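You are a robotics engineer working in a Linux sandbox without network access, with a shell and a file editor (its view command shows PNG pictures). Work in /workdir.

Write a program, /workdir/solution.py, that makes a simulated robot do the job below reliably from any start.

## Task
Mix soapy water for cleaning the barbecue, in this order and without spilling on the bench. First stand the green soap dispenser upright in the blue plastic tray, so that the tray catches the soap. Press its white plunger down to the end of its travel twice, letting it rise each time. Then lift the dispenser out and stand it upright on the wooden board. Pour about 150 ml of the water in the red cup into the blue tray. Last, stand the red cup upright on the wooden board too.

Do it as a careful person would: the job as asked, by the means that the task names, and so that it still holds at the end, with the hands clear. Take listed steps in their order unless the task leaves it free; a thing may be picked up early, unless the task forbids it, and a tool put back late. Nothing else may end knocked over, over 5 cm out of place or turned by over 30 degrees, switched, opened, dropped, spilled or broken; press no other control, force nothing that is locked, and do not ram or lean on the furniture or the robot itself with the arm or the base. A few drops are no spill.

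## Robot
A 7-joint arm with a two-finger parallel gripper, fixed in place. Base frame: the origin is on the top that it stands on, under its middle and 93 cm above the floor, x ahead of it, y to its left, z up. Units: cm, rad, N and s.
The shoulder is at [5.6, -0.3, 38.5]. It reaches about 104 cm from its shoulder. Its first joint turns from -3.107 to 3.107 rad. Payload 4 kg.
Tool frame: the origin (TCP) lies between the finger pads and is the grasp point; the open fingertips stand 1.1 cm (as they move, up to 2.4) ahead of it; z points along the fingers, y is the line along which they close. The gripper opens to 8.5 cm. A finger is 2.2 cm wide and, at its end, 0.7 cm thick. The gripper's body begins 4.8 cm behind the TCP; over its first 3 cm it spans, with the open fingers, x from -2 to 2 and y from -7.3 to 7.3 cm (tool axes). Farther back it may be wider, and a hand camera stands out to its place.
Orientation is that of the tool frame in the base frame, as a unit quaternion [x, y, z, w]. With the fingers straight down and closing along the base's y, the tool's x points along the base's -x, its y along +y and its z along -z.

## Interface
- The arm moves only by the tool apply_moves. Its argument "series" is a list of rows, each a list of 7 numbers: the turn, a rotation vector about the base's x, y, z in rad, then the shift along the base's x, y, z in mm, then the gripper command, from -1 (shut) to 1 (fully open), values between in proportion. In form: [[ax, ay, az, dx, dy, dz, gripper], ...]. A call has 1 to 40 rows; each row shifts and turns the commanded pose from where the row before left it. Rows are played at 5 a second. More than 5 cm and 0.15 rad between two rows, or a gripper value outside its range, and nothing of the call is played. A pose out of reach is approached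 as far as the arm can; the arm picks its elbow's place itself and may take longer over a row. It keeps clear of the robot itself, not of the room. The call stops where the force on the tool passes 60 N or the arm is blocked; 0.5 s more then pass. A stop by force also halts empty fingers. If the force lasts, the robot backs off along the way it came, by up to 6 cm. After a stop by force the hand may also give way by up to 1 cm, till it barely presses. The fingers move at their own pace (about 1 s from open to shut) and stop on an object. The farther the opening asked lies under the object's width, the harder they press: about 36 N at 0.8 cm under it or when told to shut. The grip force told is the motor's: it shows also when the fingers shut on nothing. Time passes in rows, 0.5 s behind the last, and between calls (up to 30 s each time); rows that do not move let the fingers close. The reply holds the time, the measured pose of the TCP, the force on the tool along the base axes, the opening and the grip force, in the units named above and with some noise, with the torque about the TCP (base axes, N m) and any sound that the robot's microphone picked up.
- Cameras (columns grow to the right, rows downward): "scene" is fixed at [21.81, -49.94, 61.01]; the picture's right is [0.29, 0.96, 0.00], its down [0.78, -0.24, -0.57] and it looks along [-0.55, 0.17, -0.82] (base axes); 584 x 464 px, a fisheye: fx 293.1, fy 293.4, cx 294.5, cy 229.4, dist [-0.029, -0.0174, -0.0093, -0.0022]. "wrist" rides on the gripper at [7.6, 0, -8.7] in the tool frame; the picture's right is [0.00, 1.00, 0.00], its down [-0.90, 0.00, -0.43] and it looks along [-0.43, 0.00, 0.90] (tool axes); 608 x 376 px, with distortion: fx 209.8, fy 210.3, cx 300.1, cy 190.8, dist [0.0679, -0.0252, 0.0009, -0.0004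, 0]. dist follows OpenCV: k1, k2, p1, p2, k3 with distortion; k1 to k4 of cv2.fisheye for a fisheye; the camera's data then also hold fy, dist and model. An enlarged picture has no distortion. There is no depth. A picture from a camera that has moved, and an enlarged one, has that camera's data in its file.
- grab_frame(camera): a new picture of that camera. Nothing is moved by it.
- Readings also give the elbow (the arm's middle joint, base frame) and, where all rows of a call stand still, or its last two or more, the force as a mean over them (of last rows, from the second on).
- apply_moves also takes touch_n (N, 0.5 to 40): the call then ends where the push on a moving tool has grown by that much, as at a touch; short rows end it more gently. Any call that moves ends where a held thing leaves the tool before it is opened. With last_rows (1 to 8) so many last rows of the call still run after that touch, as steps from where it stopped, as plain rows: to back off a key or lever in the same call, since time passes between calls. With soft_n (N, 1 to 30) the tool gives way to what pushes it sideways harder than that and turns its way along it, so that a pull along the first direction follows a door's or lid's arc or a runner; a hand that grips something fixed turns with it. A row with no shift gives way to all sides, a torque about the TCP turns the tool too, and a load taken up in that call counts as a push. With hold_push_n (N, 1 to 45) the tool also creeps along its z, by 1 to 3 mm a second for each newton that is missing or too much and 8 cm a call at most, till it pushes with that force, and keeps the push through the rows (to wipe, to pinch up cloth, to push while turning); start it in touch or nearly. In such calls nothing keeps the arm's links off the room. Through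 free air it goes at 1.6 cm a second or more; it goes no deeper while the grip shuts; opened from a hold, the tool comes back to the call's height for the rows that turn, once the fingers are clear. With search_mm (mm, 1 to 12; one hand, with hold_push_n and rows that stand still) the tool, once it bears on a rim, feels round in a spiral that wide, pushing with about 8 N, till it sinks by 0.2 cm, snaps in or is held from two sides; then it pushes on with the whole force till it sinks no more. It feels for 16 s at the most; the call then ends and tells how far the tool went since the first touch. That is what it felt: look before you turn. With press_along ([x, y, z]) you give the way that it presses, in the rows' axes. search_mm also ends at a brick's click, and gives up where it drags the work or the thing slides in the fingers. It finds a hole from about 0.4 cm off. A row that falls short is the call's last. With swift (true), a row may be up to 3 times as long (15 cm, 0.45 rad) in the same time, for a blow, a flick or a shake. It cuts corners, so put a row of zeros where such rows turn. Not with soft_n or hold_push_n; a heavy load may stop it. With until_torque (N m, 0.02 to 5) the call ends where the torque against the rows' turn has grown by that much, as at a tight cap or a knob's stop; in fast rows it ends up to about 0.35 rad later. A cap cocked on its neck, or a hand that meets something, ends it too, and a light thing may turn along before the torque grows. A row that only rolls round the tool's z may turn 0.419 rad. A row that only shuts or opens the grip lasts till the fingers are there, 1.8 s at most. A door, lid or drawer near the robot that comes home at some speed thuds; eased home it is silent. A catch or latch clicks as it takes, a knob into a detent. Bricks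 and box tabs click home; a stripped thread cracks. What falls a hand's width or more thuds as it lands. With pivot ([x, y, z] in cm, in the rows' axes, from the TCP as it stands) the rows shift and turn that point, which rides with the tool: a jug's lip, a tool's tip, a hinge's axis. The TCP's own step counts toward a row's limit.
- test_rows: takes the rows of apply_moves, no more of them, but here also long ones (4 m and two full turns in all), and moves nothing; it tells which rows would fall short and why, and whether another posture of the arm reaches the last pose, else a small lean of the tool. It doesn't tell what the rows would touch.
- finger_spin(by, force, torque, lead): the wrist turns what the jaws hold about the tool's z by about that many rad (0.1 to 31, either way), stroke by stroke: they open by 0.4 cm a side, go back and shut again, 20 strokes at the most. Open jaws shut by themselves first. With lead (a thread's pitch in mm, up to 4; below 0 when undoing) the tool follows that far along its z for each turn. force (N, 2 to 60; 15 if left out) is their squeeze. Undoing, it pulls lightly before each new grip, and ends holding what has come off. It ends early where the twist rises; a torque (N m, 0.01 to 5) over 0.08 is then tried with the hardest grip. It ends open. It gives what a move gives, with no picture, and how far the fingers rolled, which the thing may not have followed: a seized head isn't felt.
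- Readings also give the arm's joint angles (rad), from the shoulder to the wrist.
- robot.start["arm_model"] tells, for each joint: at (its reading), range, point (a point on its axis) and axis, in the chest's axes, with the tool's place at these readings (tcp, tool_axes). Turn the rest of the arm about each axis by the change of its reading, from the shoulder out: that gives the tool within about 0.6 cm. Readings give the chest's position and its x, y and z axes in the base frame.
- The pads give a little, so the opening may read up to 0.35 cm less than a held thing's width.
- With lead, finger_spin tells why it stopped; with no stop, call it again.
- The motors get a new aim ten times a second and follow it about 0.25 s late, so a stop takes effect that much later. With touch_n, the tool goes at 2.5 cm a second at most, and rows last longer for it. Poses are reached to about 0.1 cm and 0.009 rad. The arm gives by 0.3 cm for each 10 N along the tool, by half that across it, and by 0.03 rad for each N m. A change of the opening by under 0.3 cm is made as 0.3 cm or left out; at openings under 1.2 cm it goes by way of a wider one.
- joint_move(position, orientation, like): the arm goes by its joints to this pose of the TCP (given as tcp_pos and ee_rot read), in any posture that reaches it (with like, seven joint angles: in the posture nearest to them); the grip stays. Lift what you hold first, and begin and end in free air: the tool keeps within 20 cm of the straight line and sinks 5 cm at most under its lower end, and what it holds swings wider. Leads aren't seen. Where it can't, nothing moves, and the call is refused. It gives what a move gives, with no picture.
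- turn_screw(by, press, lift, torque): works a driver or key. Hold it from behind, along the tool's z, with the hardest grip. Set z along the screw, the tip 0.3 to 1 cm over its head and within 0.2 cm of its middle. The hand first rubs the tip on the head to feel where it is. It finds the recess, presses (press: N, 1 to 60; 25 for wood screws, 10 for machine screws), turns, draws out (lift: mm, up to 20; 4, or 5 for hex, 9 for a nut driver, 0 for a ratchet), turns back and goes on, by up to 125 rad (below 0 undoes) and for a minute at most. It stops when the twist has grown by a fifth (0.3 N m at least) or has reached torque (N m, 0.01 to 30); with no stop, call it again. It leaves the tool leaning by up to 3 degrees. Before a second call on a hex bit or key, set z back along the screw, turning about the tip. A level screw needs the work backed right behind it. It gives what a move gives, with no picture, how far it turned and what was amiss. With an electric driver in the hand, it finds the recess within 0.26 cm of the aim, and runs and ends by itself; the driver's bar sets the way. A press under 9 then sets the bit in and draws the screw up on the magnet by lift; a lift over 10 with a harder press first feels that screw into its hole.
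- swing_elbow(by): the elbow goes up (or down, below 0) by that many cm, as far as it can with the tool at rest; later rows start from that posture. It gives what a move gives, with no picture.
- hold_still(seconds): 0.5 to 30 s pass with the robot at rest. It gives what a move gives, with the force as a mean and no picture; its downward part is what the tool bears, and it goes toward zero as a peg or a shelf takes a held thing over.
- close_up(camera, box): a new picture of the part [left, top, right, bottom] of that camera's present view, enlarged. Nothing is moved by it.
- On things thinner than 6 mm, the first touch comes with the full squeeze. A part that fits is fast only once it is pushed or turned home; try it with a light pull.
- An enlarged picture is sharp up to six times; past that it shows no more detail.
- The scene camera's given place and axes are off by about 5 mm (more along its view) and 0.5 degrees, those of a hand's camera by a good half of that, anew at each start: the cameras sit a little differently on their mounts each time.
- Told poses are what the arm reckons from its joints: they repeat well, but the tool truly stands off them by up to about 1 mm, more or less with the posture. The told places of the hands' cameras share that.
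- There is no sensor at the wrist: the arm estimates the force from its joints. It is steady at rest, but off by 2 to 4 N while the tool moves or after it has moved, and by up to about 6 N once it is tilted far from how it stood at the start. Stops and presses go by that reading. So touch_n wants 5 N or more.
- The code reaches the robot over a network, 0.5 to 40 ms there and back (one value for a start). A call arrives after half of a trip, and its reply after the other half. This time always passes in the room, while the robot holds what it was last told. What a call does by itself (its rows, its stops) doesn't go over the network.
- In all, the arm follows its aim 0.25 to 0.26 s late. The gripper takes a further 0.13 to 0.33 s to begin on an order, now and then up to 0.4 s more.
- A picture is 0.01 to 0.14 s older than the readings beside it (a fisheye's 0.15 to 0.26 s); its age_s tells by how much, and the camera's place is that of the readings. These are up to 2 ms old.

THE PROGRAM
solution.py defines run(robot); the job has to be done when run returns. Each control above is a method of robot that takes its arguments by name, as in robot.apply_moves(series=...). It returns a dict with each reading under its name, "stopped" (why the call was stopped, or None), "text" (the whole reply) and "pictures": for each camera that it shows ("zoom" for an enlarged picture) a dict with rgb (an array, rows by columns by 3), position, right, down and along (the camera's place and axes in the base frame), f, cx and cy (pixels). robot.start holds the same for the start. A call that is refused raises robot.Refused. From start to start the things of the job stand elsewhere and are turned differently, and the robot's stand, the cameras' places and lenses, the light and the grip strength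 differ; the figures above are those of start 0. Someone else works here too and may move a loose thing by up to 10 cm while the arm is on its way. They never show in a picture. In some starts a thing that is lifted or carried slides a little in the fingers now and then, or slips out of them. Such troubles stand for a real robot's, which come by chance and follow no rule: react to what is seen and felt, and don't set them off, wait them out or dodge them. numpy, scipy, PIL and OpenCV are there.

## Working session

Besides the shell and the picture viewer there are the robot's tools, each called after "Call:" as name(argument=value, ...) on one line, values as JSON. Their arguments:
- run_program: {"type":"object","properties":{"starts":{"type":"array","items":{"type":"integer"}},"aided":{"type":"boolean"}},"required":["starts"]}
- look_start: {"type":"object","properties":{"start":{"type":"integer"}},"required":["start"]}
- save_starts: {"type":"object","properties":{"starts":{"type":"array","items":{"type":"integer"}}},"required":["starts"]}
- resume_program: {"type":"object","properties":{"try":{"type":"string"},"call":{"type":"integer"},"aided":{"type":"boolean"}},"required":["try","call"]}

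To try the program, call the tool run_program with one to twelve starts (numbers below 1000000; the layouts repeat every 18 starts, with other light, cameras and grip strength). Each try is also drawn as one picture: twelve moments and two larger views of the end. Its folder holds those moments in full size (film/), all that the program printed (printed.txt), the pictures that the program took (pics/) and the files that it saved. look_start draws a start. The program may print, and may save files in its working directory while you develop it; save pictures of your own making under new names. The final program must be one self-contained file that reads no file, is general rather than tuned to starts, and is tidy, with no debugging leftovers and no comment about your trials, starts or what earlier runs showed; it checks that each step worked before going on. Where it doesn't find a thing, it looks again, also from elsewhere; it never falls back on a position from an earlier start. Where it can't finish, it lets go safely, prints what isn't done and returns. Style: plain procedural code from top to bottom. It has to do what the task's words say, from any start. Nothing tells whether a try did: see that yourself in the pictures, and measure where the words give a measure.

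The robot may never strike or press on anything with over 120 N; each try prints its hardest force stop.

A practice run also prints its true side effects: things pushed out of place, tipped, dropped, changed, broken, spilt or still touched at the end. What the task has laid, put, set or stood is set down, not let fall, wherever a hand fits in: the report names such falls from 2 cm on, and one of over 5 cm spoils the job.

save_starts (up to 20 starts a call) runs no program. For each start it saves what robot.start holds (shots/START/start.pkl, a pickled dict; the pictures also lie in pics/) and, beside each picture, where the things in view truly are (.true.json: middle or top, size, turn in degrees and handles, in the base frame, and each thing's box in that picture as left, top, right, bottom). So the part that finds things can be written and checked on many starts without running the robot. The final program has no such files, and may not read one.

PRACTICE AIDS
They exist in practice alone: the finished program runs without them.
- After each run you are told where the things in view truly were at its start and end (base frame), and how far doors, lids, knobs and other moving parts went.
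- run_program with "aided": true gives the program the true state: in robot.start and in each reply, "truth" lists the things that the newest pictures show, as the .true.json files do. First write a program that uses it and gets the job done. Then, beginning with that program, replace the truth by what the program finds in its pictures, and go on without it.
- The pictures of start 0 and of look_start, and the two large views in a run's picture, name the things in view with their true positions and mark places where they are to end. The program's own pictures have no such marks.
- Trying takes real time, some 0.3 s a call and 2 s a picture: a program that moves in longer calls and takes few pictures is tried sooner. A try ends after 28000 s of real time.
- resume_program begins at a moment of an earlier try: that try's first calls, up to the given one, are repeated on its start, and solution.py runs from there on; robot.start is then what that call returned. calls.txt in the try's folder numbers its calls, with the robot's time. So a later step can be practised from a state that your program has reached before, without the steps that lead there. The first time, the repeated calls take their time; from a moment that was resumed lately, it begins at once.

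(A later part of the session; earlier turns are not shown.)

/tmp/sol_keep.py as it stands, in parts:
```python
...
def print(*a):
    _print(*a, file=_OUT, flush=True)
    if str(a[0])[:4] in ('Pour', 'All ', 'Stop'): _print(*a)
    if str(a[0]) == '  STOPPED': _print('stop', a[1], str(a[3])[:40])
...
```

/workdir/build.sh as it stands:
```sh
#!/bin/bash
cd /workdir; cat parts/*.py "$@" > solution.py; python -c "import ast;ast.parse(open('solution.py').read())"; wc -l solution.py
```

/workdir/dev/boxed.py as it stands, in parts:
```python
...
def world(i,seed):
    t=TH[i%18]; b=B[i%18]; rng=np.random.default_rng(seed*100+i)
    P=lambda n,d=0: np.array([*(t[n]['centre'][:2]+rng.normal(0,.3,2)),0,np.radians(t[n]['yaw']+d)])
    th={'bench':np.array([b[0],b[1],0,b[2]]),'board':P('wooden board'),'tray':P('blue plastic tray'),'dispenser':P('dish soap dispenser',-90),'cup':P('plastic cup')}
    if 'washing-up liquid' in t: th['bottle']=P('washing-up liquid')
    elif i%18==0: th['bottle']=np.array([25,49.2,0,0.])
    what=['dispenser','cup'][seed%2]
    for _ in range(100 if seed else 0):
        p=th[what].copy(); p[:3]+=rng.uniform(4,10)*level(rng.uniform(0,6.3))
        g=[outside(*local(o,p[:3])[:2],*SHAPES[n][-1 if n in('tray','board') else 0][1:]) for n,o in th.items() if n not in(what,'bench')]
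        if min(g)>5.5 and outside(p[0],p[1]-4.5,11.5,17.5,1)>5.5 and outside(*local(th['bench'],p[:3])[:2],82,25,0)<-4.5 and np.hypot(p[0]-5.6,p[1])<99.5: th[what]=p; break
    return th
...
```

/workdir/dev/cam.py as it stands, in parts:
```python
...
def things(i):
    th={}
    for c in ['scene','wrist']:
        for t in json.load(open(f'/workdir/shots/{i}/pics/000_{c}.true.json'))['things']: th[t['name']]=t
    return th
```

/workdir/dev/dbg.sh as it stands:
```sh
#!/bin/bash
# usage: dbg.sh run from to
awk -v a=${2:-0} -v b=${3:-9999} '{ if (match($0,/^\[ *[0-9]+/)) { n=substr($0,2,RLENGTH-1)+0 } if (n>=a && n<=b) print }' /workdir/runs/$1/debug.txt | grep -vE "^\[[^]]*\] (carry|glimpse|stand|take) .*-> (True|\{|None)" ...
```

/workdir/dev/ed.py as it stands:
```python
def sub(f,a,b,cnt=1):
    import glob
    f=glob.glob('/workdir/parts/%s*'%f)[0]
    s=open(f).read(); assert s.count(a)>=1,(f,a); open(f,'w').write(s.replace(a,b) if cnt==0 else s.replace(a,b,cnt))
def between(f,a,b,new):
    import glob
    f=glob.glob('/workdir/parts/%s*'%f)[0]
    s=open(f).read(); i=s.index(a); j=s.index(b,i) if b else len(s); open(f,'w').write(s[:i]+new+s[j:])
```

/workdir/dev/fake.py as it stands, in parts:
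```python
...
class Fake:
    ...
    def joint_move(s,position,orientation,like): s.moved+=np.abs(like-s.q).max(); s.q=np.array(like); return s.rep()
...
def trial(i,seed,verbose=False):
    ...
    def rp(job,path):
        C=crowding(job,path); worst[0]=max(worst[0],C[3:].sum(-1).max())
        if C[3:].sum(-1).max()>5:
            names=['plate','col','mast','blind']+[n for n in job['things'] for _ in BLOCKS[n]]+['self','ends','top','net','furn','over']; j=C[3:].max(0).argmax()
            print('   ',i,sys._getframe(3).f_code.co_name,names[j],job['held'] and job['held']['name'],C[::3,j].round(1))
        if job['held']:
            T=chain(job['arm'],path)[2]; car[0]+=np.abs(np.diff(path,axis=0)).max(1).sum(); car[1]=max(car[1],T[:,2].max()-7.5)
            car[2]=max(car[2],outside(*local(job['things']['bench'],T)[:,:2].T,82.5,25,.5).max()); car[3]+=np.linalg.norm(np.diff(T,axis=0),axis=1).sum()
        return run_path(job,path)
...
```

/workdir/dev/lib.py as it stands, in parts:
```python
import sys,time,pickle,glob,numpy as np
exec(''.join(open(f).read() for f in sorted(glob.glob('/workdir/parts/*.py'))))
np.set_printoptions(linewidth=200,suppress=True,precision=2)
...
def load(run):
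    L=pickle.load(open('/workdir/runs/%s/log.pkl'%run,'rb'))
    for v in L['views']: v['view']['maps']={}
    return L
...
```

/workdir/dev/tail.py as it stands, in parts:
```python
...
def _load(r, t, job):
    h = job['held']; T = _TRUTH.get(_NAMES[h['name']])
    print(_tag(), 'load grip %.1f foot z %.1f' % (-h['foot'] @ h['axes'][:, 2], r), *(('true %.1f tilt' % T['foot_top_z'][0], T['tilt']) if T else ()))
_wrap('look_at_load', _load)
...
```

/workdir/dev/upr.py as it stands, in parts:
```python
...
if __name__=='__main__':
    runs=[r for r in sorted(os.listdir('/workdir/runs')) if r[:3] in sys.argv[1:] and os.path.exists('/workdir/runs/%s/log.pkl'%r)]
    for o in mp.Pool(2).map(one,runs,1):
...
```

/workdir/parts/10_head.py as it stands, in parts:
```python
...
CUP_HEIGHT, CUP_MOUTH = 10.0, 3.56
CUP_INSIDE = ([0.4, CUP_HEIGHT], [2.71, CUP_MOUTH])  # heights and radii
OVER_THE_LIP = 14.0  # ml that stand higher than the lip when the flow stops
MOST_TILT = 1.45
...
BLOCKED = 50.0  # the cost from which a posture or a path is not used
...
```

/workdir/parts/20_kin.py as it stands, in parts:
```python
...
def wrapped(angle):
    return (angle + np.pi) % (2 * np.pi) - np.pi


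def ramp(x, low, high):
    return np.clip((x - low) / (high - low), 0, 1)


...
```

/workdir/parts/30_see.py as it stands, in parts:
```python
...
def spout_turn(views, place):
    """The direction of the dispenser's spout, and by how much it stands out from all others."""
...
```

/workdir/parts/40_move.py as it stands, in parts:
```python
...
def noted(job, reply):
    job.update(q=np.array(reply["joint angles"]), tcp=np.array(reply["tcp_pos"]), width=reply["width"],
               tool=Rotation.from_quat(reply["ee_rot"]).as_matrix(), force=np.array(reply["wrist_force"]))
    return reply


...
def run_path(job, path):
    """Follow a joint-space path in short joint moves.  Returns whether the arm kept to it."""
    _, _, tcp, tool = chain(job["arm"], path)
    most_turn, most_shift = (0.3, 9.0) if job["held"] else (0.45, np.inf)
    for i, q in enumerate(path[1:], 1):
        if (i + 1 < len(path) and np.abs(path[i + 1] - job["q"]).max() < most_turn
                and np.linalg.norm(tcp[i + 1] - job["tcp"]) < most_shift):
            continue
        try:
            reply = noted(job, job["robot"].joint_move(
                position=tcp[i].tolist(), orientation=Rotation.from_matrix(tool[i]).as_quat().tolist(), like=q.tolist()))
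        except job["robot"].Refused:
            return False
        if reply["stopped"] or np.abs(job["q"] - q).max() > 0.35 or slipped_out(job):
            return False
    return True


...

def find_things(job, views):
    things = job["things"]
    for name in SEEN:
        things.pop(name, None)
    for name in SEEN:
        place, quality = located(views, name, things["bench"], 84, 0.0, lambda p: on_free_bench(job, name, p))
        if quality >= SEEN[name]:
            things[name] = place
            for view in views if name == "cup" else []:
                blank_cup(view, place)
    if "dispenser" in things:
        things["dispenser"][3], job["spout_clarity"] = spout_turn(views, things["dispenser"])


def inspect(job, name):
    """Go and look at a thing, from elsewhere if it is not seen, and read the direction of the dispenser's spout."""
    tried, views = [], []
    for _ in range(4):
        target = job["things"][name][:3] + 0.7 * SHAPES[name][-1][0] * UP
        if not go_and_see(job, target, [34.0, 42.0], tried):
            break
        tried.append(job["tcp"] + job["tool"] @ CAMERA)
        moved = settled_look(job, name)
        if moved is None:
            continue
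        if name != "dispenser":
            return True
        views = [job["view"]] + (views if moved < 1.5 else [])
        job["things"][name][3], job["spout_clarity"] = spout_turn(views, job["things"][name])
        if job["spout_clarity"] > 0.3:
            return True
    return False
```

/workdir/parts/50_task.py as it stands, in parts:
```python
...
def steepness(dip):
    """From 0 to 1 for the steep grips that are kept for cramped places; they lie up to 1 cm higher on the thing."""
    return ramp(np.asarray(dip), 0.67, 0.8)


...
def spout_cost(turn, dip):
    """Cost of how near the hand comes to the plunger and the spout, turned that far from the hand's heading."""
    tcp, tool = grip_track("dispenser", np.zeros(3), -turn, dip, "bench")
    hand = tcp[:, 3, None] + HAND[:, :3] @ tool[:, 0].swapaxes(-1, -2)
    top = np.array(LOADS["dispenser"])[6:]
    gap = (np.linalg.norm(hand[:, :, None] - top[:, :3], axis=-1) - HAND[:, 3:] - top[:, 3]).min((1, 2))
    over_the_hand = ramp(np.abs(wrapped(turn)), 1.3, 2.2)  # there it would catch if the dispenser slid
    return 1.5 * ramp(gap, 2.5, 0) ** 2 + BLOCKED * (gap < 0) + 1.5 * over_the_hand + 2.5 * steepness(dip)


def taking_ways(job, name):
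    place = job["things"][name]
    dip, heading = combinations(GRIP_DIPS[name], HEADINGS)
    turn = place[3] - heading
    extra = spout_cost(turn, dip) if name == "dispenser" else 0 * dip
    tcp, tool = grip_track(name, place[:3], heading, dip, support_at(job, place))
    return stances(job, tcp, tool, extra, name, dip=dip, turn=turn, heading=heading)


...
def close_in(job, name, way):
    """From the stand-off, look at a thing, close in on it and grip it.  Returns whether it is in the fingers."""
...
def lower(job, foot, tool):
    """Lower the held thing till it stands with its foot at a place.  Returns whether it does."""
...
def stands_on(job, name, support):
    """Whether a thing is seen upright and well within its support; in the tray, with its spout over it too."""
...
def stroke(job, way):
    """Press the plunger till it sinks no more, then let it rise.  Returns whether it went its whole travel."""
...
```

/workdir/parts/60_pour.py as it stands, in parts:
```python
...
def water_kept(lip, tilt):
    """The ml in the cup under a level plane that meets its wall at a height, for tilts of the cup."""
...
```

```bash
cd /workdir && dev/dbg.sh 029_start324 95 135 190; python - <<'E'
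import pickle,numpy as np
L=pickle.load(open('/workdir/runs/029_start324/log.pkl','rb'))
for n,name,k,r in L['log']:
    if 112<=n<=126: print(n,name,r.get('tcp_pos'),r.get('wrist_force'),r.get('moment'),r.get('width'),r.get('stopped'))
print([r['text'] for n,_,_,r in L['log'] if n==115])
E
```

```text
[101 166.4s] stroke True tcp [ 28.89 -11.93 22.93] w 0.0 q [-1.06 0.46 -0.03 2.2 2.59 -0.97 -0.46]
[103 170.5s] pump None tcp [ 28.84 -12.1 32.49] w 8.52 q [-1.03 0.25 0.01 2.07 2.66 -1.28 -0.63]
[105 174.3s] travel {cost: 1.23} tcp [ 18.8 -23.76 28.46] w 8.52 q [-0.95 0.58 0.89 2. 2.48 -1.54 -0.06]
[106 174.3s] look disp@(29.0,-11.7) q0.63 s1.00 m0.2 
 spout 206 clarity 0.89
[109 179.7s] travel {dip: 0.47, turn: 2.37, heading: 1.22, cost: 3.51} tcp [ 25.25 -22.01 13.47] w 8.52 q [-1.34 1.11 0.04 1.67 2.63 -1.43 -0.17]
[110 179.7s] look disp@(29.0,-11.8) q0.91 s1.00 m0.1 
[112 182.5s] look disp@(29.0,-11.7) q0.94 s1.00 m0.1 
[114 188.3s] close_in [dispenser] -> True tcp [ 28.85 -12.16 8.11] w 7.44 q [-1.25 1.2 -0.02 1.91 2.48 -1.1 -0.04]
 STOPPED 115 apply_moves stopped in row 9: the held thing left the tool; the commanded pose is now the measured one clock: 190.5 | tcp_pos: [28.88, -12.14, 16.46] | ee_rot: [0.697, 0.492, 0.
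[115 190.5s] lower False tcp [ 28.88 -12.14 16.46] w 6.64 q [-1.25 0.99 -0.02 1.98 2.51 -1.22 -0.12]
[117 194.4s] let_go None tcp [ 25.19 -22.23 21.83] w 8.52 q [-1.33 0.94 0.06 1.7 2.63 -1.56 -0.21]
[117 194.4s] take [dispenser] -> False tcp [ 25.19 -22.23 21.83] w 8.52 q [-1.33 0.94 0.06 1.7 2.63 -1.56 -0.21]
[119 198.1s] travel {cost: 1.31} tcp [ 17.63 -25.22 27.38] w 8.52 q [-1.01 0.64 0.88 1.96 2.47 -1.56 -0.01]
 REFUSED 128 joint_move it found no way there; nothing moved
 REFUSED 129 joint_move it found no way there; nothing moved
 REFUSED 130 joint_move it found no way there; nothing moved
112 grab_frame None None None None None
113 apply_moves [28.85, -12.14, 8.15] [0.9, -2.3, 0.8] [-0.06, -0.12, 0.26] 8.52 None
114 apply_moves [28.85, -12.16, 8.11] [0.8, -2.2, 1.0] [-0.03, -0.04, 0.23] 7.44 None
115 apply_moves [28.88, -12.14, 16.46] [1.3, -1.4, -2.5] [-0.21, 0.02, 0.25] 6.64 stopped in row 9: the held thing left the tool; the commanded pose is now the measured one
116 apply_moves [28.9, -12.12, 16.41] [0.8, -1.5, -1.9] [-0.17, 0.14, 0.2] 8.52 None
117 apply_moves [25.19, -22.23, 21.83] [1.7, -1.8, -3.8] [-0.14, 0.13, 0.31] 8.52 None
118 joint_move [20.82, -23.54, 23.64] [0.8, -1.1, -4.1] [-0.17, -0.05, 0.24] 8.52 None
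119 joint_move [17.63, -25.22, 27.38] [1.0, -0.3, -5.0] [-0.11, -0.09, 0.15] 8.52 None
120 grab_frame None None None None None
121 joint_move [25.45, -41.0, 27.76] [0.8, 0.0, -4.3] [-0.28, -0.15, 0.12] 8.52 None
122 joint_move [28.4, -53.37, 36.06] [1.0, -0.5, -6.0] [-0.24, -0.08, 0.03] 8.52 None
123 joint_move [26.19, -57.75, 42.61] [1.2, -1.0, -4.9] [-0.16, 0.05, -0.11] 8.56 None
124 joint_move [22.67, -56.56, 45.42] [0.6, -0.6, -4.8] [-0.34, -0.01, -0.08] 8.56 None
125 joint_move [20.82, -49.75, 43.74] [0.4, -0.4, -4.5] [-0.1, 0.14, 0.07] 8.52 None
126 joint_move [22.04, -37.96, 40.94] [0.0, 1.0, -5.5] [-0.55, -0.02, 0.03] 8.52 None
["clock: 190.5\ntcp_pos: [28.88, -12.14, 16.46]\nee_rot: [0.697, 0.492, 0.428, -0.3]\nwrist_force: [1.3, -1.4, -2.5]\nmoment: [-0.21, 0.02, 0.25]\nwidth: 6.64\ngrip_force: 0.2\njoint angles: [-1.246, 0.991, -0.019, 1.983, 2.512, -1.222, -0.122]\nelbow: [16.69, -33.5, 61.51]\njoints allow a turn about the tool's z of: [3.491, -3.84]\nchest position: [-0.01, 0.0, 38.48]\nchest axes: [[1.0, 0.0, 0.0], [0.0, 1.0, 0.0], [0.0, 0.0, 1.0]]\nstopped in row 9: the held thing left the tool; the commanded pose is now the measured one"]
```

View /workdir/runs/029_start324/film.png

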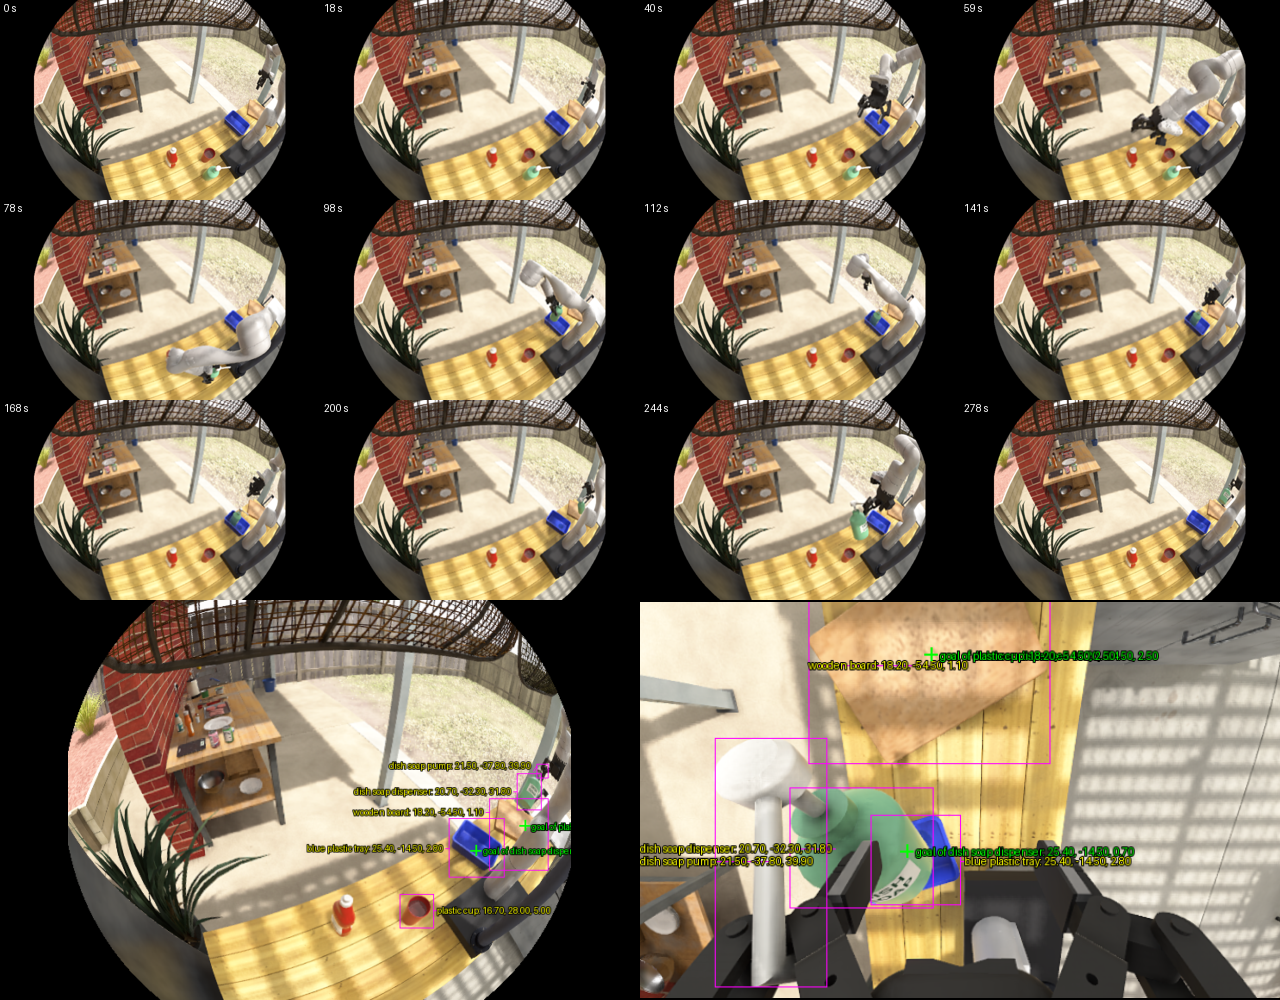

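```bash
cd /workdir/dev && python - <<'E'
from ed import *
between('50','    over_the_hand =','def taking_ways','''    # Over the fingers or the hand, the spout would catch if the dispenser slipped.
    catching = np.interp(np.abs(wrapped(turn)), [1.0, 1.5, 2.1], [0.0, 1.0, 7.0])
    return 1.5 * ramp(gap, 2.5, 0) ** 2 + BLOCKED * (gap < 0) + catching + 2.5 * steepness(dip)


''')
s=open('fake.py').read()
s=s.replace("    what=''\n","    what=''\n    if i%18==0: th['bottle']=np.array([25,49.2,0,0.])\n",1).replace("if C[3:].sum(-1).max()>5:","if C[3:].sum(-1).max()>5 and C[0].sum()<50:")
open('fake.py','w').write(s)
E
time OMP_NUM_THREADS=1 python fake.py "[(i,0) for i in range(18)]" | cut -c1-90; cd ..; grep -hE "travel.*'turn'.*heading|held thing left" runs/0{21,25,26,27,28,29}_*/debug.txt | grep -B1 "held thing left" | grep -oE "'dip': [0-9.]+, 'turn': [-0-9.]+|row [0-9]+|joint_move" | paste -sd' ' | sed "s/'dip'/\n/g" | paste -sd' '
```

```text
  0 L 0 s0  ok | t7.1 c1.8 p1.2 t3.7 c1.2 t4.0 c2.1 c1.4 | 42/-1 33/83 | pmax 76.3 mv 23 r
  1 L 1 s0  ok | t4.1 c0.6 p0.4 t2.1 c1.9 t3.1 c2.5 c0.9 | 42/37 27/46 | pmax 1.0 mv 17 ra
  2 L 2 s0  ok | t3.6 c2.1 p0.3 t2.2 c2.6 t3.5 c2.2 c0.8 | 33/-48 27/-26 | pmax 0.8 mv 17 
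  3 L 3 s0  ok | t3.0 c0.7 p0.6 t3.7 c2.6 t4.0 c3.0 c1.0 | 27/85 22/77 | pmax 70.9 mv 16 r
  4 L 4 s0  ok | t3.3 c1.0 p0.7 t2.4 c1.2 t3.5 c2.4 c0.9 | 33/-64 33/-58 | pmax 0.9 mv 17 
  5 L 5 s0  ok | t2.1 c0.8 p0.0 t1.8 c1.2 t2.5 c2.0 c0.3 | 27/16 27/8 | pmax 92.7 mv 23 ra
  6 L 6 s0  ok | t2.3 c1.1 p0.5 t2.0 c0.7 t3.2 c2.2 c0.5 | 33/32 27/5 | pmax 1.1 mv 17 rad
  7 L 7 s0  ok | t6.0 c0.6 p1.6 t2.5 c1.4 t4.9 c3.5 c1.2 | 48/9 22/2 | pmax 1.1 mv 25 rad 
  8 L 8 s0  ok | t7.6 c1.1 p0.9 t2.2 c1.3 t3.4 c2.6 c0.5 | 27/-110 27/28 | pmax 1.0 mv 22 
  9 L 9 s0  ok | t5.3 c1.3 p1.8 t3.2 c1.7 t4.6 c3.6 c0.5 | 42/82 27/-30 | pmax 110.5 mv 30
 10 L10 s0  ok | t2.7 c0.9 p0.0 t2.1 c1.1 t2.8 c1.9 c1.1 | 33/-34 27/-31 | pmax 86.1 mv 13
 11 L11 s0  ok | t2.4 c0.7 p0.9 t2.3 c1.4 t2.8 c2.1 c1.0 | 33/-57 27/-62 | pmax 0.7 mv 17 
 12 L12 s0  ok | t3.7 c1.0 p1.2 t2.7 c1.5 t6.0 c2.4 c0.8 | 22/-68 33/-57 | pmax 97.0 mv 24
 13 L13 s0  ok | t2.6 c0.7 p0.1 t2.1 c1.7 t3.6 c2.4 c0.9 | 27/-59 27/-23 | pmax 101.1 mv 2
 14 L14 s0  ok | t5.9 c0.8 p1.8 t2.6 c1.5 t4.5 c3.2 c0.5 | 33/93 27/55 | pmax 0.7 mv 23 ra
 15 L15 s0  ok | t4.9 c1.7 p0.5 t4.0 c1.9 t3.0 c2.3 c0.5 | 33/-88 33/83 | pmax 77.8 mv 22 
 16 L16 s0  ok | t3.3 c0.9 p0.4 t2.8 c5.0 t6.1 c4.4 c2.7 | 33/13 33/42 | pmax 1.1 mv 19 ra
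 17 L17 s0  ok | t2.1 c1.1 p1.1 t2.3 c1.8 t4.1 c2.4 c0.9 | 27/39 27/-59 | pmax 55.0 mv 23 
 : 0.58, 'turn': -1.29 joint_move  : 0.58, 'turn': 1.82 joint_move  : 0.58, 'turn': -1.99 joint_move  : 0.58, 'turn': -1.29 joint_move  : 0.58, 'turn': -1.01 joint_move  : 0.47, 'turn': -5.24 row 6  : 0.47, 'turn': -5.45 joint_move  : 0.47, 'turn': -1.78 joint_move  : 0.47, 'turn': -1.5 joint_move  : 0.3, 'turn': 1.26 joint_move  : 0.58, 'turn': 1.01 joint_move  : 0.58, 'turn': -1.29 joint_move  : 0.58, 'turn': -0.91 joint_move  : 0.58, 'turn': 4.75 row 6  : 0.38, 'turn': 5.06 row 6  : 0.47, 'turn': 2.37 row 9
real	1m55.413s
user	3m45.901s
sys	0m1.278s
```

```bash
cd /workdir && ./build.sh dev/tail.py
```

```text
1486 solution.py
```

Call:
run_program(starts=[360,361,367,368,369,374,375,363,378,379,385,386])

```text
start 360: the program ran to its end; ended at 337 s after 226 calls; force stops 0; side effects: none; picture: runs/030_start360/film.png
truly, at the start (base frame, cm): dish soap dispenser middle [5.4, 32.6, 6.6], turned -31.0 degrees; blue plastic tray middle [25.7, -12.6, 2.8], turned -171.0 degrees; dish soap pump middle [4.8, 31.5, 16.5], slid to -0.0 (shut 0.0, open 1.3); wooden board middle [18.2, -54.5, 1.1], turned -151.0 degrees; plastic cup middle [16.7, 28.0, 5.0], turned 10.0 degrees
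truly, at the end (base frame, cm): dish soap dispenser middle [27.8, -48.8, 8.8], turned 39.0 degrees; blue plastic tray middle [25.7, -12.6, 2.8], turned -171.0 degrees; dish soap pump middle [28.6, -49.8, 18.7], slid to -0.0 (shut 0.0, open 1.3); wooden board middle [18.2, -54.5, 1.1], turned -151.0 degrees; plastic cup middle [13.6, -56.9, 7.2], turned -130.0 degrees
truly, parts that move: dish soap pump slides from 0 (shut) to 13 (open) mm: -0 at the start, -0 to 13 on the way, -0 at the end
stop 49 the held thing left the tool; the comman
Poured about 147 of 201 ml.
All steps are done.

start 361: the program ran to its end; ended at 248 s after 165 calls; force stops 0; side effects: none; picture: runs/030_start361/film.png
truly, at the start (base frame, cm): dish soap dispenser middle [21.1, 31.6, 6.6], turned 127.0 degrees; blue plastic tray middle [25.2, 53.4, 2.8], turned -124.0 degrees; dish soap pump middle [22.1, 32.4, 16.5], slid to -0.0 (shut 0.0, open 1.3); wooden board middle [64.8, 69.2, 1.1], turned 18.0 degrees; plastic cup middle [5.1, 36.8, 5.0], turned 118.0 degrees
truly, at the end (base frame, cm): dish soap dispenser middle [53.1, 71.5, 8.8], turned -170.0 degrees; blue plastic tray middle [25.2, 53.4, 2.8], turned -124.0 degrees; dish soap pump middle [52.9, 72.7, 18.7], slid to -0.0 (shut 0.0, open 1.3); wooden board middle [64.8, 69.2, 1.1], turned 18.0 degrees; plastic cup middle [67.0, 63.7, 7.2], turned -12.0 degrees
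truly, parts that move: dish soap pump slides from 0 (shut) to 13 (open) mm: -0 at the start, -0 to 13 on the way, -0 at the end
Poured about 142 of 200 ml.
All steps are done.

start 367: the program ran to its end; ended at 327 s after 218 calls; force stops 0; side effects: none; picture: runs/030_start367/film.png
truly, at the start (base frame, cm): dish soap dispenser middle [1.9, 49.2, 6.6], turned 119.0 degrees; blue plastic tray middle [28.1, 13.7, 2.8], turned 132.0 degrees; dish soap pump middle [3.0, 49.8, 16.5], slid to -0.0 (shut 0.0, open 1.3); wooden board middle [17.3, -35.9, 1.1], turned 167.0 degrees; plastic cup middle [21.1, 44.0, 5.0], turned -91.0 degrees; washing-up liquid middle [28.5, 65.0, 11.3], turned 0.0 degrees
truly, at the end (base frame, cm): dish soap dispenser middle [6.2, -33.7, 8.8], turned -81.0 degrees; blue plastic tray middle [28.1, 13.7, 2.8], turned 132.0 degrees; dish soap pump middle [5.0, -33.9, 18.7], slid to -0.0 (shut 0.0, open 1.3); wooden board middle [17.3, -35.9, 1.1], turned 167.0 degrees; plastic cup middle [22.6, -37.3, 7.2], turned -52.0 degrees
truly, parts that move: dish soap pump slides from 0 (shut) to 13 (open) mm: -0 at the start, -0 to 13 on the way, -0 at the end
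Poured about 147 of 204 ml.
All steps are done.

start 368: the program ran to its end; ended at 351 s after 243 calls; force stops 0; side effects: none; picture: runs/030_start368/film.png
truly, at the start (base frame, cm): dish soap dispenser middle [26.9, 21.1, 6.6], turned 90.0 degrees; blue plastic tray middle [45.9, 25.1, 2.8], turned 134.0 degrees; dish soap pump middle [28.1, 21.1, 16.5], slid to -0.0 (shut 0.0, open 1.3); wooden board middle [84.1, 22.6, 1.1], turned 34.0 degrees; plastic cup middle [23.9, 32.3, 5.0], turned -36.0 degrees
truly, at the end (base frame, cm): dish soap dispenser middle [78.6, 12.1, 8.8], turned 99.0 degrees; blue plastic tray middle [45.9, 25.1, 2.8], turned 134.0 degrees; dish soap pump middle [79.8, 12.3, 18.7], slid to -0.0 (shut 0.0, open 1.3); wooden board middle [84.1, 22.6, 1.1], turned 34.0 degrees; plastic cup middle [85.8, 30.3, 7.2], turned 173.0 degrees
truly, parts that move: dish soap pump slides from 0 (shut) to 13 (open) mm: -0 at the start, -0 to 13 on the way, -0 at the end
Poured about 141 of 207 ml.
All steps are done.

start 369: the program ran to its end; ended at 344 s after 220 calls; force stops 0; side effects: none; picture: runs/030_start369/film.png
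truly, at the start (base frame, cm): dish soap dispenser middle [0.6, 33.3, 6.6], turned 52.0 degrees; blue plastic tray middle [28.0, 19.1, 2.8], turned -100.0 degrees; dish soap pump middle [1.6, 32.5, 16.5], slid to -0.0 (shut 0.0, open 1.3); wooden board middle [21.2, -37.8, 1.1], turned 70.0 degrees; plastic cup middle [14.9, 49.5, 5.0], turned 111.0 degrees
truly, at the end (base frame, cm): dish soap dispenser middle [17.6, -47.8, 8.8], turned -89.0 degrees; blue plastic tray middle [28.0, 19.1, 2.8], turned -100.0 degrees; dish soap pump middle [16.4, -47.9, 18.7], slid to -0.0 (shut 0.0, open 1.3); wooden board middle [21.2, -37.8, 1.1], turned 70.0 degrees; plastic cup middle [22.9, -32.9, 7.2], turned -89.0 degrees
truly, parts that move: dish soap pump slides from 0 (shut) to 13 (open) mm: -0 at the start, -0 to 13 on the way, -0 at the end
Poured about 154 of 207 ml.
All steps are done.

start 374: the program ran to its end; ended at 348 s after 219 calls; force stops 0; side effects: none; picture: runs/030_start374/film.png
truly, at the start (base frame, cm): dish soap dispenser middle [20.2, 34.2, 6.6], turned -167.0 degrees; blue plastic tray middle [28.9, 13.7, 2.8], turned -175.0 degrees; dish soap pump middle [19.9, 35.4, 16.5], slid to -0.0 (shut 0.0, open 1.3); wooden board middle [3.2, -36.3, 1.1], turned 111.0 degrees; plastic cup middle [18.5, 45.7, 5.0], turned 62.0 degrees
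truly, at the end (base frame, cm): dish soap dispenser middle [7.2, -46.6, 8.8], turned 148.0 degrees; blue plastic tray middle [28.9, 13.7, 2.8], turned -175.0 degrees; dish soap pump middle [7.9, -45.6, 18.7], slid to -0.0 (shut 0.0, open 1.3); wooden board middle [3.2, -36.3, 1.1], turned 111.0 degrees; plastic cup middle [-0.5, -26.0, 7.2], turned -138.0 degrees
truly, parts that move: dish soap pump slides from 0 (shut) to 13 (open) mm: -0 at the start, -0 to 13 on the way, -0 at the end
Poured about 148 of 204 ml.
All steps are done.

start 375: the program ran to its end; ended at 369 s after 250 calls; force stops 0; side effects: none; picture: runs/030_start375/film.png
truly, at the start (base frame, cm): dish soap dispenser middle [58.3, 44.3, 6.6], turned 2.0 degrees; blue plastic tray middle [35.0, 43.9, 2.8], turned -141.0 degrees; dish soap pump middle [58.4, 43.1, 16.5], slid to -0.0 (shut 0.0, open 1.3); wooden board middle [35.5, 7.9, 1.1], turned -139.0 degrees; plastic cup middle [63.5, 55.7, 5.0], turned 73.0 degrees
truly, at the end (base frame, cm): dish soap dispenser middle [30.2, 3.4, 8.8], turned -62.0 degrees; blue plastic tray middle [35.0, 43.9, 2.8], turned -142.0 degrees; dish soap pump middle [29.1, 2.8, 18.7], slid to -0.0 (shut 0.0, open 1.3); wooden board middle [35.5, 7.9, 1.1], turned -139.0 degrees; plastic cup middle [44.1, 15.0, 7.2], turned 3.0 degrees
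truly, parts that move: dish soap pump slides from 0 (shut) to 13 (open) mm: -0 at the start, -0 to 13 on the way, -0 at the end
stop 121 the held thing left the tool; the comman
Poured about 151 of 207 ml.
All steps are done.

start 363: the program ran to its end; ended at 500 s after 327 calls; force stops 0; side effects: none; picture: runs/030_start363/film.png
truly, at the start (base frame, cm): dish soap dispenser middle [32.7, 12.1, 6.6], turned 105.0 degrees; blue plastic tray middle [58.2, 8.8, 2.8], turned -153.0 degrees; dish soap pump middle [33.9, 12.4, 16.5], slid to -0.0 (shut 0.0, open 1.3); wooden board middle [102.3, 8.3, 1.1], turned -78.0 degrees; plastic cup middle [15.0, 31.7, 5.0], turned -56.0 degrees
truly, at the end (base frame, cm): dish soap dispenser middle [97.3, 18.5, 8.8], turned 164.0 degrees; blue plastic tray middle [59.8, 1.8, 2.8], turned -152.0 degrees; dish soap pump middle [97.6, 19.7, 18.7], slid to -0.0 (shut 0.0, open 1.3); wooden board middle [102.3, 8.3, 1.1], turned -78.0 degrees; plastic cup middle [98.1, 2.1, 7.2], turned 125.0 degrees
truly, parts that move: dish soap pump slides from 0 (shut) to 13 (open) mm: -0 at the start, -0 to 13 on the way, -0 at the end; top bench drawer slides from 0 (shut) to 330 (open) mm: 0 at the start, 0 to 0 on the way, 0 at the end
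stop 48 the held thing left the tool; the comman
stop 95 the held thing left the tool; the comman
Poured about 142 of 205 ml.
All steps are done.

start 378: the program ran to its end; ended at 373 s after 249 calls; force stops 0; side effects: none; picture: runs/030_start378/film.png
truly, at the start (base frame, cm): dish soap dispenser middle [5.4, 32.6, 6.6], turned -31.0 degrees; blue plastic tray middle [25.7, -12.6, 2.8], turned -171.0 degrees; dish soap pump middle [4.8, 31.5, 16.5], slid to -0.0 (shut 0.0, open 1.3); wooden board middle [18.2, -54.5, 1.1], turned -151.0 degrees; plastic cup middle [16.7, 28.0, 5.0], turned 10.0 degrees
truly, at the end (base frame, cm): dish soap dispenser middle [27.9, -49.0, 8.8], turned 39.0 degrees; blue plastic tray middle [25.7, -12.6, 2.8], turned -171.0 degrees; dish soap pump middle [28.7, -49.9, 18.7], slid to -0.0 (shut 0.0, open 1.3); wooden board middle [18.2, -54.5, 1.1], turned -151.0 degrees; plastic cup middle [13.7, -57.0, 7.2], turned -130.0 degrees
truly, parts that move: dish soap pump slides from 0 (shut) to 13 (open) mm: -0 at the start, -0 to 13 on the way, -0 at the end
Poured about 142 of 205 ml.
All steps are done.

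start 379: the program ran to its end; ended at 282 s after 185 calls; force stops 0; side effects: none; picture: runs/030_start379/film.png
truly, at the start (base frame, cm): dish soap dispenser middle [21.1, 31.6, 6.6], turned 127.0 degrees; blue plastic tray middle [25.2, 53.4, 2.8], turned -124.0 degrees; dish soap pump middle [22.1, 32.4, 16.5], slid to -0.0 (shut 0.0, open 1.3); wooden board middle [64.8, 69.2, 1.1], turned 18.0 degrees; plastic cup middle [5.1, 36.8, 5.0], turned 118.0 degrees
truly, at the end (base frame, cm): dish soap dispenser middle [54.5, 66.4, 8.8], turned -178.0 degrees; blue plastic tray middle [25.2, 53.4, 2.8], turned -124.0 degrees; dish soap pump middle [54.4, 67.6, 18.7], slid to -0.0 (shut 0.0, open 1.3); wooden board middle [64.8, 69.2, 1.1], turned 18.0 degrees; plastic cup middle [71.1, 65.4, 7.2], turned -6.0 degrees
truly, parts that move: dish soap pump slides from 0 (shut) to 13 (open) mm: -0 at the start, -0 to 13 on the way, -0 at the end; top bench drawer slides from 0 (shut) to 330 (open) mm: 0 at the start, 0 to 0 on the way, 0 at the end
Poured about 141 of 208 ml.
All steps are done.

start 385: the program ran to its end; ended at 353 s after 225 calls; force stops 0; side effects: none; picture: runs/030_start385/film.png
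truly, at the start (base frame, cm): dish soap dispenser middle [1.9, 49.2, 6.6], turned 119.0 degrees; blue plastic tray middle [28.1, 13.7, 2.8], turned 132.0 degrees; wooden board middle [17.3, -35.9, 1.1], turned 167.0 degrees; plastic cup middle [21.1, 44.0, 5.0], turned -91.0 degrees
truly, at the end (base frame, cm): dish soap dispenser middle [28.5, -38.1, 8.8], turned 119.0 degrees; blue plastic tray middle [28.1, 13.7, 2.8], turned 132.0 degrees; dish soap pump middle [29.6, -37.5, 18.7], slid to -0.0 (shut 0.0, open 1.3); wooden board middle [17.3, -35.9, 1.1], turned 167.0 degrees; plastic cup middle [6.9, -33.3, 7.2], turned 118.0 degrees
truly, parts that move: dish soap pump slides from 0 (shut) to 13 (open) mm: -0 at the start, -0 to 13 on the way, -0 at the end
Poured about 147 of 207 ml.
All steps are done.

start 386: the program ran to its end; ended at 373 s after 242 calls; force stops 0; side effects: none; picture: runs/030_start386/film.png
truly, at the start (base frame, cm): dish soap dispenser middle [26.9, 21.1, 6.6], turned 90.0 degrees; blue plastic tray middle [45.9, 25.1, 2.8], turned 134.0 degrees; dish soap pump middle [28.1, 21.1, 16.5], slid to -0.0 (shut 0.0, open 1.3); wooden board middle [84.1, 22.6, 1.1], turned 34.0 degrees; plastic cup middle [23.9, 32.3, 5.0], turned -36.0 degrees
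truly, at the end (base frame, cm): dish soap dispenser middle [89.3, 26.2, 8.8], turned 155.0 degrees; blue plastic tray middle [45.9, 25.1, 2.8], turned 134.0 degrees; dish soap pump middle [89.9, 27.3, 18.7], slid to -0.0 (shut 0.0, open 1.3); wooden board middle [84.1, 22.6, 1.1], turned 34.0 degrees; plastic cup middle [75.0, 16.5, 7.2], turned -141.0 degrees
truly, parts that move: dish soap pump slides from 0 (shut) to 13 (open) mm: -0 at the start, -0 to 13 on the way, -0 at the end; top bench drawer slides from 0 (shut) to 330 (open) mm: 0 at the start, 0 to 0 on the way, 0 at the end
stop 30 the held thing left the tool; the comman
Poured about 147 of 200 ml.
All steps are done.
```

```bash
cd /workdir && dev/dbg.sh 030_start363 20 135 130 | grep -E "tray|STOP|toppled" | head -20; cd dev; OMP_NUM_THREADS=1 python - <<'E'
from lib import *
import re
rows=[]
for f in sorted(glob.glob('/workdir/runs/0[23][90]_*/debug.txt')):
    if f.split('/')[-2][:3] not in('029','030'): continue
    t=open(f).read(); W=re.findall(r'water (\d+) lean (-?\d+)',t); T=re.findall(r'tip ([\d.]+)',t); S=re.findall(r"'side': (-?[\d.]+)",t)
    if not T: continue
    print(f.split('/')[-2][4:],S[0],W,T,['%.0f'%(int(W[k+1][0])-water_kept(CUP_HEIGHT,np.radians(float(T[k])+int(W[k+1][1])))) for k in range(len(T))])
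E
```

```text
[ 35 53.0s] scene tray 7.4
[ 41 59.9s] look tray@(59.1,1.6) q0.95 s0.43 m7.1 
[ 43 61.2s] look tray@(59.1,1.6) q0.95 s0.43 m0.0 
 STOPPED 48 joint_move the held thing left the tool; the commanded pose is now the measured one clock: 66.6 | tcp_pos: [36.36, 11.
 toppled [35.6 11.98 5.94] [ 0.03 -0.05 1. ] q0.47
[ 68 97.5s] look tray@(59.0,1.7) q0.94 s1.00 m0.1 
[ 68 97.5s] look boar@(103.2,8.6) q0.26 s0.41 m1.2 MOVED tray@(59.0,1.7)
[ 89 134.2s] scene tray 0.0
 STOPPED 95 joint_move the held thing left the tool; the commanded pose is now the measured one clock: 143.0 | tcp_pos: [43.74, 25
 toppled [31.55 35.57 3.86] [-0.75 0.66 -0.02] q0.71
[113 170.0s] look tray@(59.4,1.9) q0.97 s0.57 m0.4 
[113 170.0s] look boar@(105.0,9.0) q0.33 s0.32 m1.8 MOVED tray@(59.4,1.9)
start312 0.0 [('201', '-0'), ('53', '0')] ['72.5'] ['16']
start313 0.79 [('202', '2'), ('55', '2')] ['70.5'] ['18']
start314 0.0 [('202', '0'), ('55', '0')] ['71.8'] ['15']
start315 0.79 [('204', '-1'), ('53', '0')] ['72.6'] ['17']
start316 0.0 [('202', '2'), ('57', '1')] ['70.1'] ['14']
start317 0.0 [('202', '1'), ('45', '3')] ['70.9'] ['14']
start318 0.0 [('200', '0'), ('57', '1')] ['72.6'] ['25']
start319 0.79 [('201', '-1'), ('59', '-2')] ['73.4'] ['18']
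start320 0.79 [('204', '-0'), ('59', '-2')] ['72.1'] ['12']
start321 -0.79 [('205', '0'), ('61', '0')] ['71.5'] ['20']
start342 -0.79 [('198', '0'), ('48', '1')] ['72.9'] ['17']
start360 -0.79 [('201', '-0'), ('53', '0')] ['73.0'] ['19']
start361 0.0 [('200', '1'), ('58', '0')] ['71.5'] ['17']
start363 0.0 [('205', '2'), ('63', '0')] ['69.2'] ['11']
start367 0.79 [('204', '0'), ('57', '0')] ['71.3'] ['15']
start368 0.0 [('207', '1'), ('66', '-0')] ['70.0'] ['18']
start369 0.79 [('207', '-1'), ('53', '0')] ['71.7'] ['13']
start374 0.79 [('204', '-1'), ('56', '-0')] ['72.7'] ['20']
start375 -0.79 [('207', '-1'), ('56', '1')] ['71.8'] ['21']
start378 -0.79 [('205', '1'), ('63', '-1')] ['70.3'] ['12']
start379 0.0 [('208', '1'), ('68', '0')] ['70.1'] ['21']
start385 0.79 [('207', '1'), ('60', '-0')] ['70.6'] ['15']
start386 0.0 [('200', '2'), ('53', '2')] ['70.9'] ['18']
```

```bash
cd /workdir/dev && python - <<'E'
from ed import *
sub('10','OVER_THE_LIP = 14.0','OVER_THE_LIP = 17.0')
import pickle,glob,re,ast,collections
for run in ('027_start0','027_start14'):
    L=pickle.load(open('/workdir/runs/%s/log.pkl'%run,'rb')); o=[]
    for n,name,k,r in L['log']:
        P=[t for t in r.get('truth',[]) or [] if t['name']=='dish soap pump']
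        if r.get('width',9)<1 and P: o.append('%s:%s'%(name[0],[v for kk,v in P[0].items() if kk not in('name','size','yaw','tilt','centre','foot_top_z','box')] or P[0]['centre'][2]))
    print(run,' '.join(o)[:900])
src=''.join(open(f).read() for f in sorted(glob.glob('/workdir/parts/*.py')))
tree=ast.parse(src); names=collections.Counter(n.id for n in ast.walk(tree) if isinstance(n,ast.Name) and isinstance(n.ctx,ast.Load))
top=[n.name for n in tree.body if isinstance(n,ast.FunctionDef)]+[x.id for n in tree.body if isinstance(n,ast.Assign) for t in n.targets for x in ast.walk(t) if isinstance(x,ast.Name)]
print('unused',[t for t in top if not names[t]])
for f in tree.body:
    if isinstance(f,ast.FunctionDef):
        ld={n.id for n in ast.walk(f) if isinstance(n,ast.Name) and isinstance(n.ctx,ast.Load)}
        st={n.id for n in ast.walk(f) if isinstance(n,ast.Name) and isinstance(n.ctx,ast.Store)}|{a.arg for a in f.args.args}
        if st-ld-{'_'}: print(f.name,st-ld-{'_'})
print([(i+1,len(l)) for i,l in enumerate(src.split('\n')) if len(l)>120])
print(re.findall(r'.*spout_clarity.*',src))
E
```

```text
027_start0 a:[[[22.3, -13.3, 18.0]], 'slides', [0.0, 0.0, -1.0], -0.0, [0.0, 1.3]] a:[[[22.3, -13.3, 18.0]], 'slides', [0.0, 0.0, -1.0], -0.0, [0.0, 1.3]] h:[[[22.3, -13.3, 18.0]], 'slides', [0.0, 0.0, -1.0], -0.0, [0.0, 1.3]] a:[[[22.3, -13.3, 16.9]], 'slides', [0.0, 0.0, -1.0], 1.1, [0.0, 1.3]] a:[[[22.3, -13.3, 16.7]], 'slides', [0.0, 0.0, -1.0], 1.25, [0.0, 1.3]] a:[[[22.3, -13.3, 16.7]], 'slides', [0.0, 0.0, -1.0], 1.3, [0.0, 1.3]] a:[[[22.3, -13.3, 16.7]], 'slides', [0.0, 0.0, -1.0], 1.3, [0.0, 1.3]] a:[[[22.3, -13.3, 18.0]], 'slides', [0.0, 0.0, -1.0], -0.0, [0.0, 1.3]] h:[[[22.3, -13.3, 18.0]], 'slides', [0.0, 0.0, -1.0], -0.0, [0.0, 1.3]] a:[[[22.3, -13.3, 18.0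]], 'slides', [0.0, 0.0, -1.0], -0.0, [0.0, 1.3]] h:[[[22.3, -13.3, 18.0]], 'slides', [0.0, 0.0, -1.0], -0.0, [0.0, 1.3]] a:[[[22.3, -13.3, 16.9]], 'slides', [0.0, 0.0, -1.0], 1.08, [0.0, 1.3]] a:[[[22.2, -13.3, 16.8]], 'slides', [0.
027_start14 a:[[[32.0, 14.4, 18.0]], 'slides', [0.0, 0.0, -1.0], -0.0, [0.0, 1.3]] a:[[[32.0, 14.4, 18.0]], 'slides', [0.0, 0.0, -1.0], -0.0, [0.0, 1.3]] h:[[[32.0, 14.4, 18.0]], 'slides', [0.0, 0.0, -1.0], -0.0, [0.0, 1.3]] a:[[[32.0, 14.4, 17.0]], 'slides', [0.0, 0.0, -1.0], 1.01, [0.0, 1.3]] a:[[[32.0, 14.4, 16.8]], 'slides', [0.0, 0.0, -1.0], 1.15, [0.0, 1.3]] a:[[[32.0, 14.4, 16.7]], 'slides', [0.0, 0.0, -1.0], 1.27, [0.0, 1.3]] a:[[[32.0, 14.4, 16.7]], 'slides', [0.0, 0.0, -1.0], 1.3, [0.0, 1.3]] a:[[[32.0, 14.5, 16.7]], 'slides', [0.0, 0.0, -1.0], 1.3, [0.0, 1.3]] a:[[[32.0, 14.4, 18.0]], 'slides', [0.0, 0.0, -1.0], -0.0, [0.0, 1.3]] h:[[[32.0, 14.4, 18.0]], 'slides', [0.0, 0.0, -1.0], -0.0, [0.0, 1.3]] a:[[[32.0, 14.4, 18.0]], 'slides', [0.0, 0.0, -1.0], -0.0, [0.0, 1.3]] h:[[[32.0, 14.4, 18.0]], 'slides', [0.0, 0.0, -1.0], -0.0, [0.0, 1.3]] a:[[[32.0, 14.5, 17.0]], 'slides', [0.0, 0.0, -1.0
unused ['run']
board_ways {'turns'}
pouring_ways {'turns'}
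[(667, 121)]
['        things["dispenser"][3], job["spout_clarity"] = spout_turn(views, things["dispenser"])', '        job["things"][name][3], job["spout_clarity"] = spout_turn(views, job["things"][name])', '        if job["spout_clarity"] > 0.3:']
```

```bash
cd /workdir/dev && python - <<'E'
from ed import *
sub('40','''things["dispenser"][3], job["spout_clarity"] = spout_turn(views, things["dispenser"])''','''things["dispenser"][3], _ = spout_turn(views, things["dispenser"])''')
sub('40','''job["things"][name][3], job["spout_clarity"] = spout''','''job["things"][name][3], clarity = spout''')
sub('40','''if job["spout_clarity"] > 0.3''','''if clarity > 0.3''')
sub('40','''        try:
            reply = noted(job, job["robot"].joint_move(
                position=tcp[i].tolist(), orientation=Rotation.from_matrix(tool[i]).as_quat().tolist(), like=q.tolist()))
''','''        turn = Rotation.from_matrix(tool[i]).as_quat().tolist()
        try:
            reply = noted(job, job["robot"].joint_move(position=tcp[i].tolist(), orientation=turn, like=q.tolist()))
''')
sub('40','''    """Go and look at a thing, from elsewhere if it is not seen, and read the direction of the dispenser's spout."""''',
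'''    """Go and look at a thing, from elsewhere if it is not seen.  Returns whether it is seen standing.

    For the dispenser, the direction of its spout is read too.
    """''')
sub('40','''def find_things(job, views):
''','''def find_things(job, views):
    """Note the places of all things that the pictures show on the bench."""
''')
sub('50','''def taking_ways(job, name):
''','''def taking_ways(job, name):
    """Ways to grip a standing thing from the side.  A grip is told by its dip and by the thing's turn in the hand."""
''')
E
cd ..; grep -c "stroke.*True" runs/0{26,27,29,30}_*/debug.txt | cut -d: -f2 | sort | uniq -c; grep -l "stroke.*False" runs/0[23]*/debug.txt; grep -c "stands_on.*False" runs/0{26,27,29,30}_*/debug.txt | grep -v ":0"; grep -c "close_in.*False" runs/0{26,27,29,30}_*/debug.txt | grep -v ":0";  grep -c "lower.*False" runs/0{26,27,29,30}_*/debug.txt | grep -v ":0"; ./build.sh dev/tail.py
```

```text
      2 0
     37 2
runs/027_start2/debug.txt:1
runs/027_start5/debug.txt:1
runs/027_start7/debug.txt:1
runs/030_start378/debug.txt:1
runs/026_start305/debug.txt:1
runs/029_start317/debug.txt:1
runs/029_start319/debug.txt:1
runs/029_start324/debug.txt:1
1491 solution.py
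```

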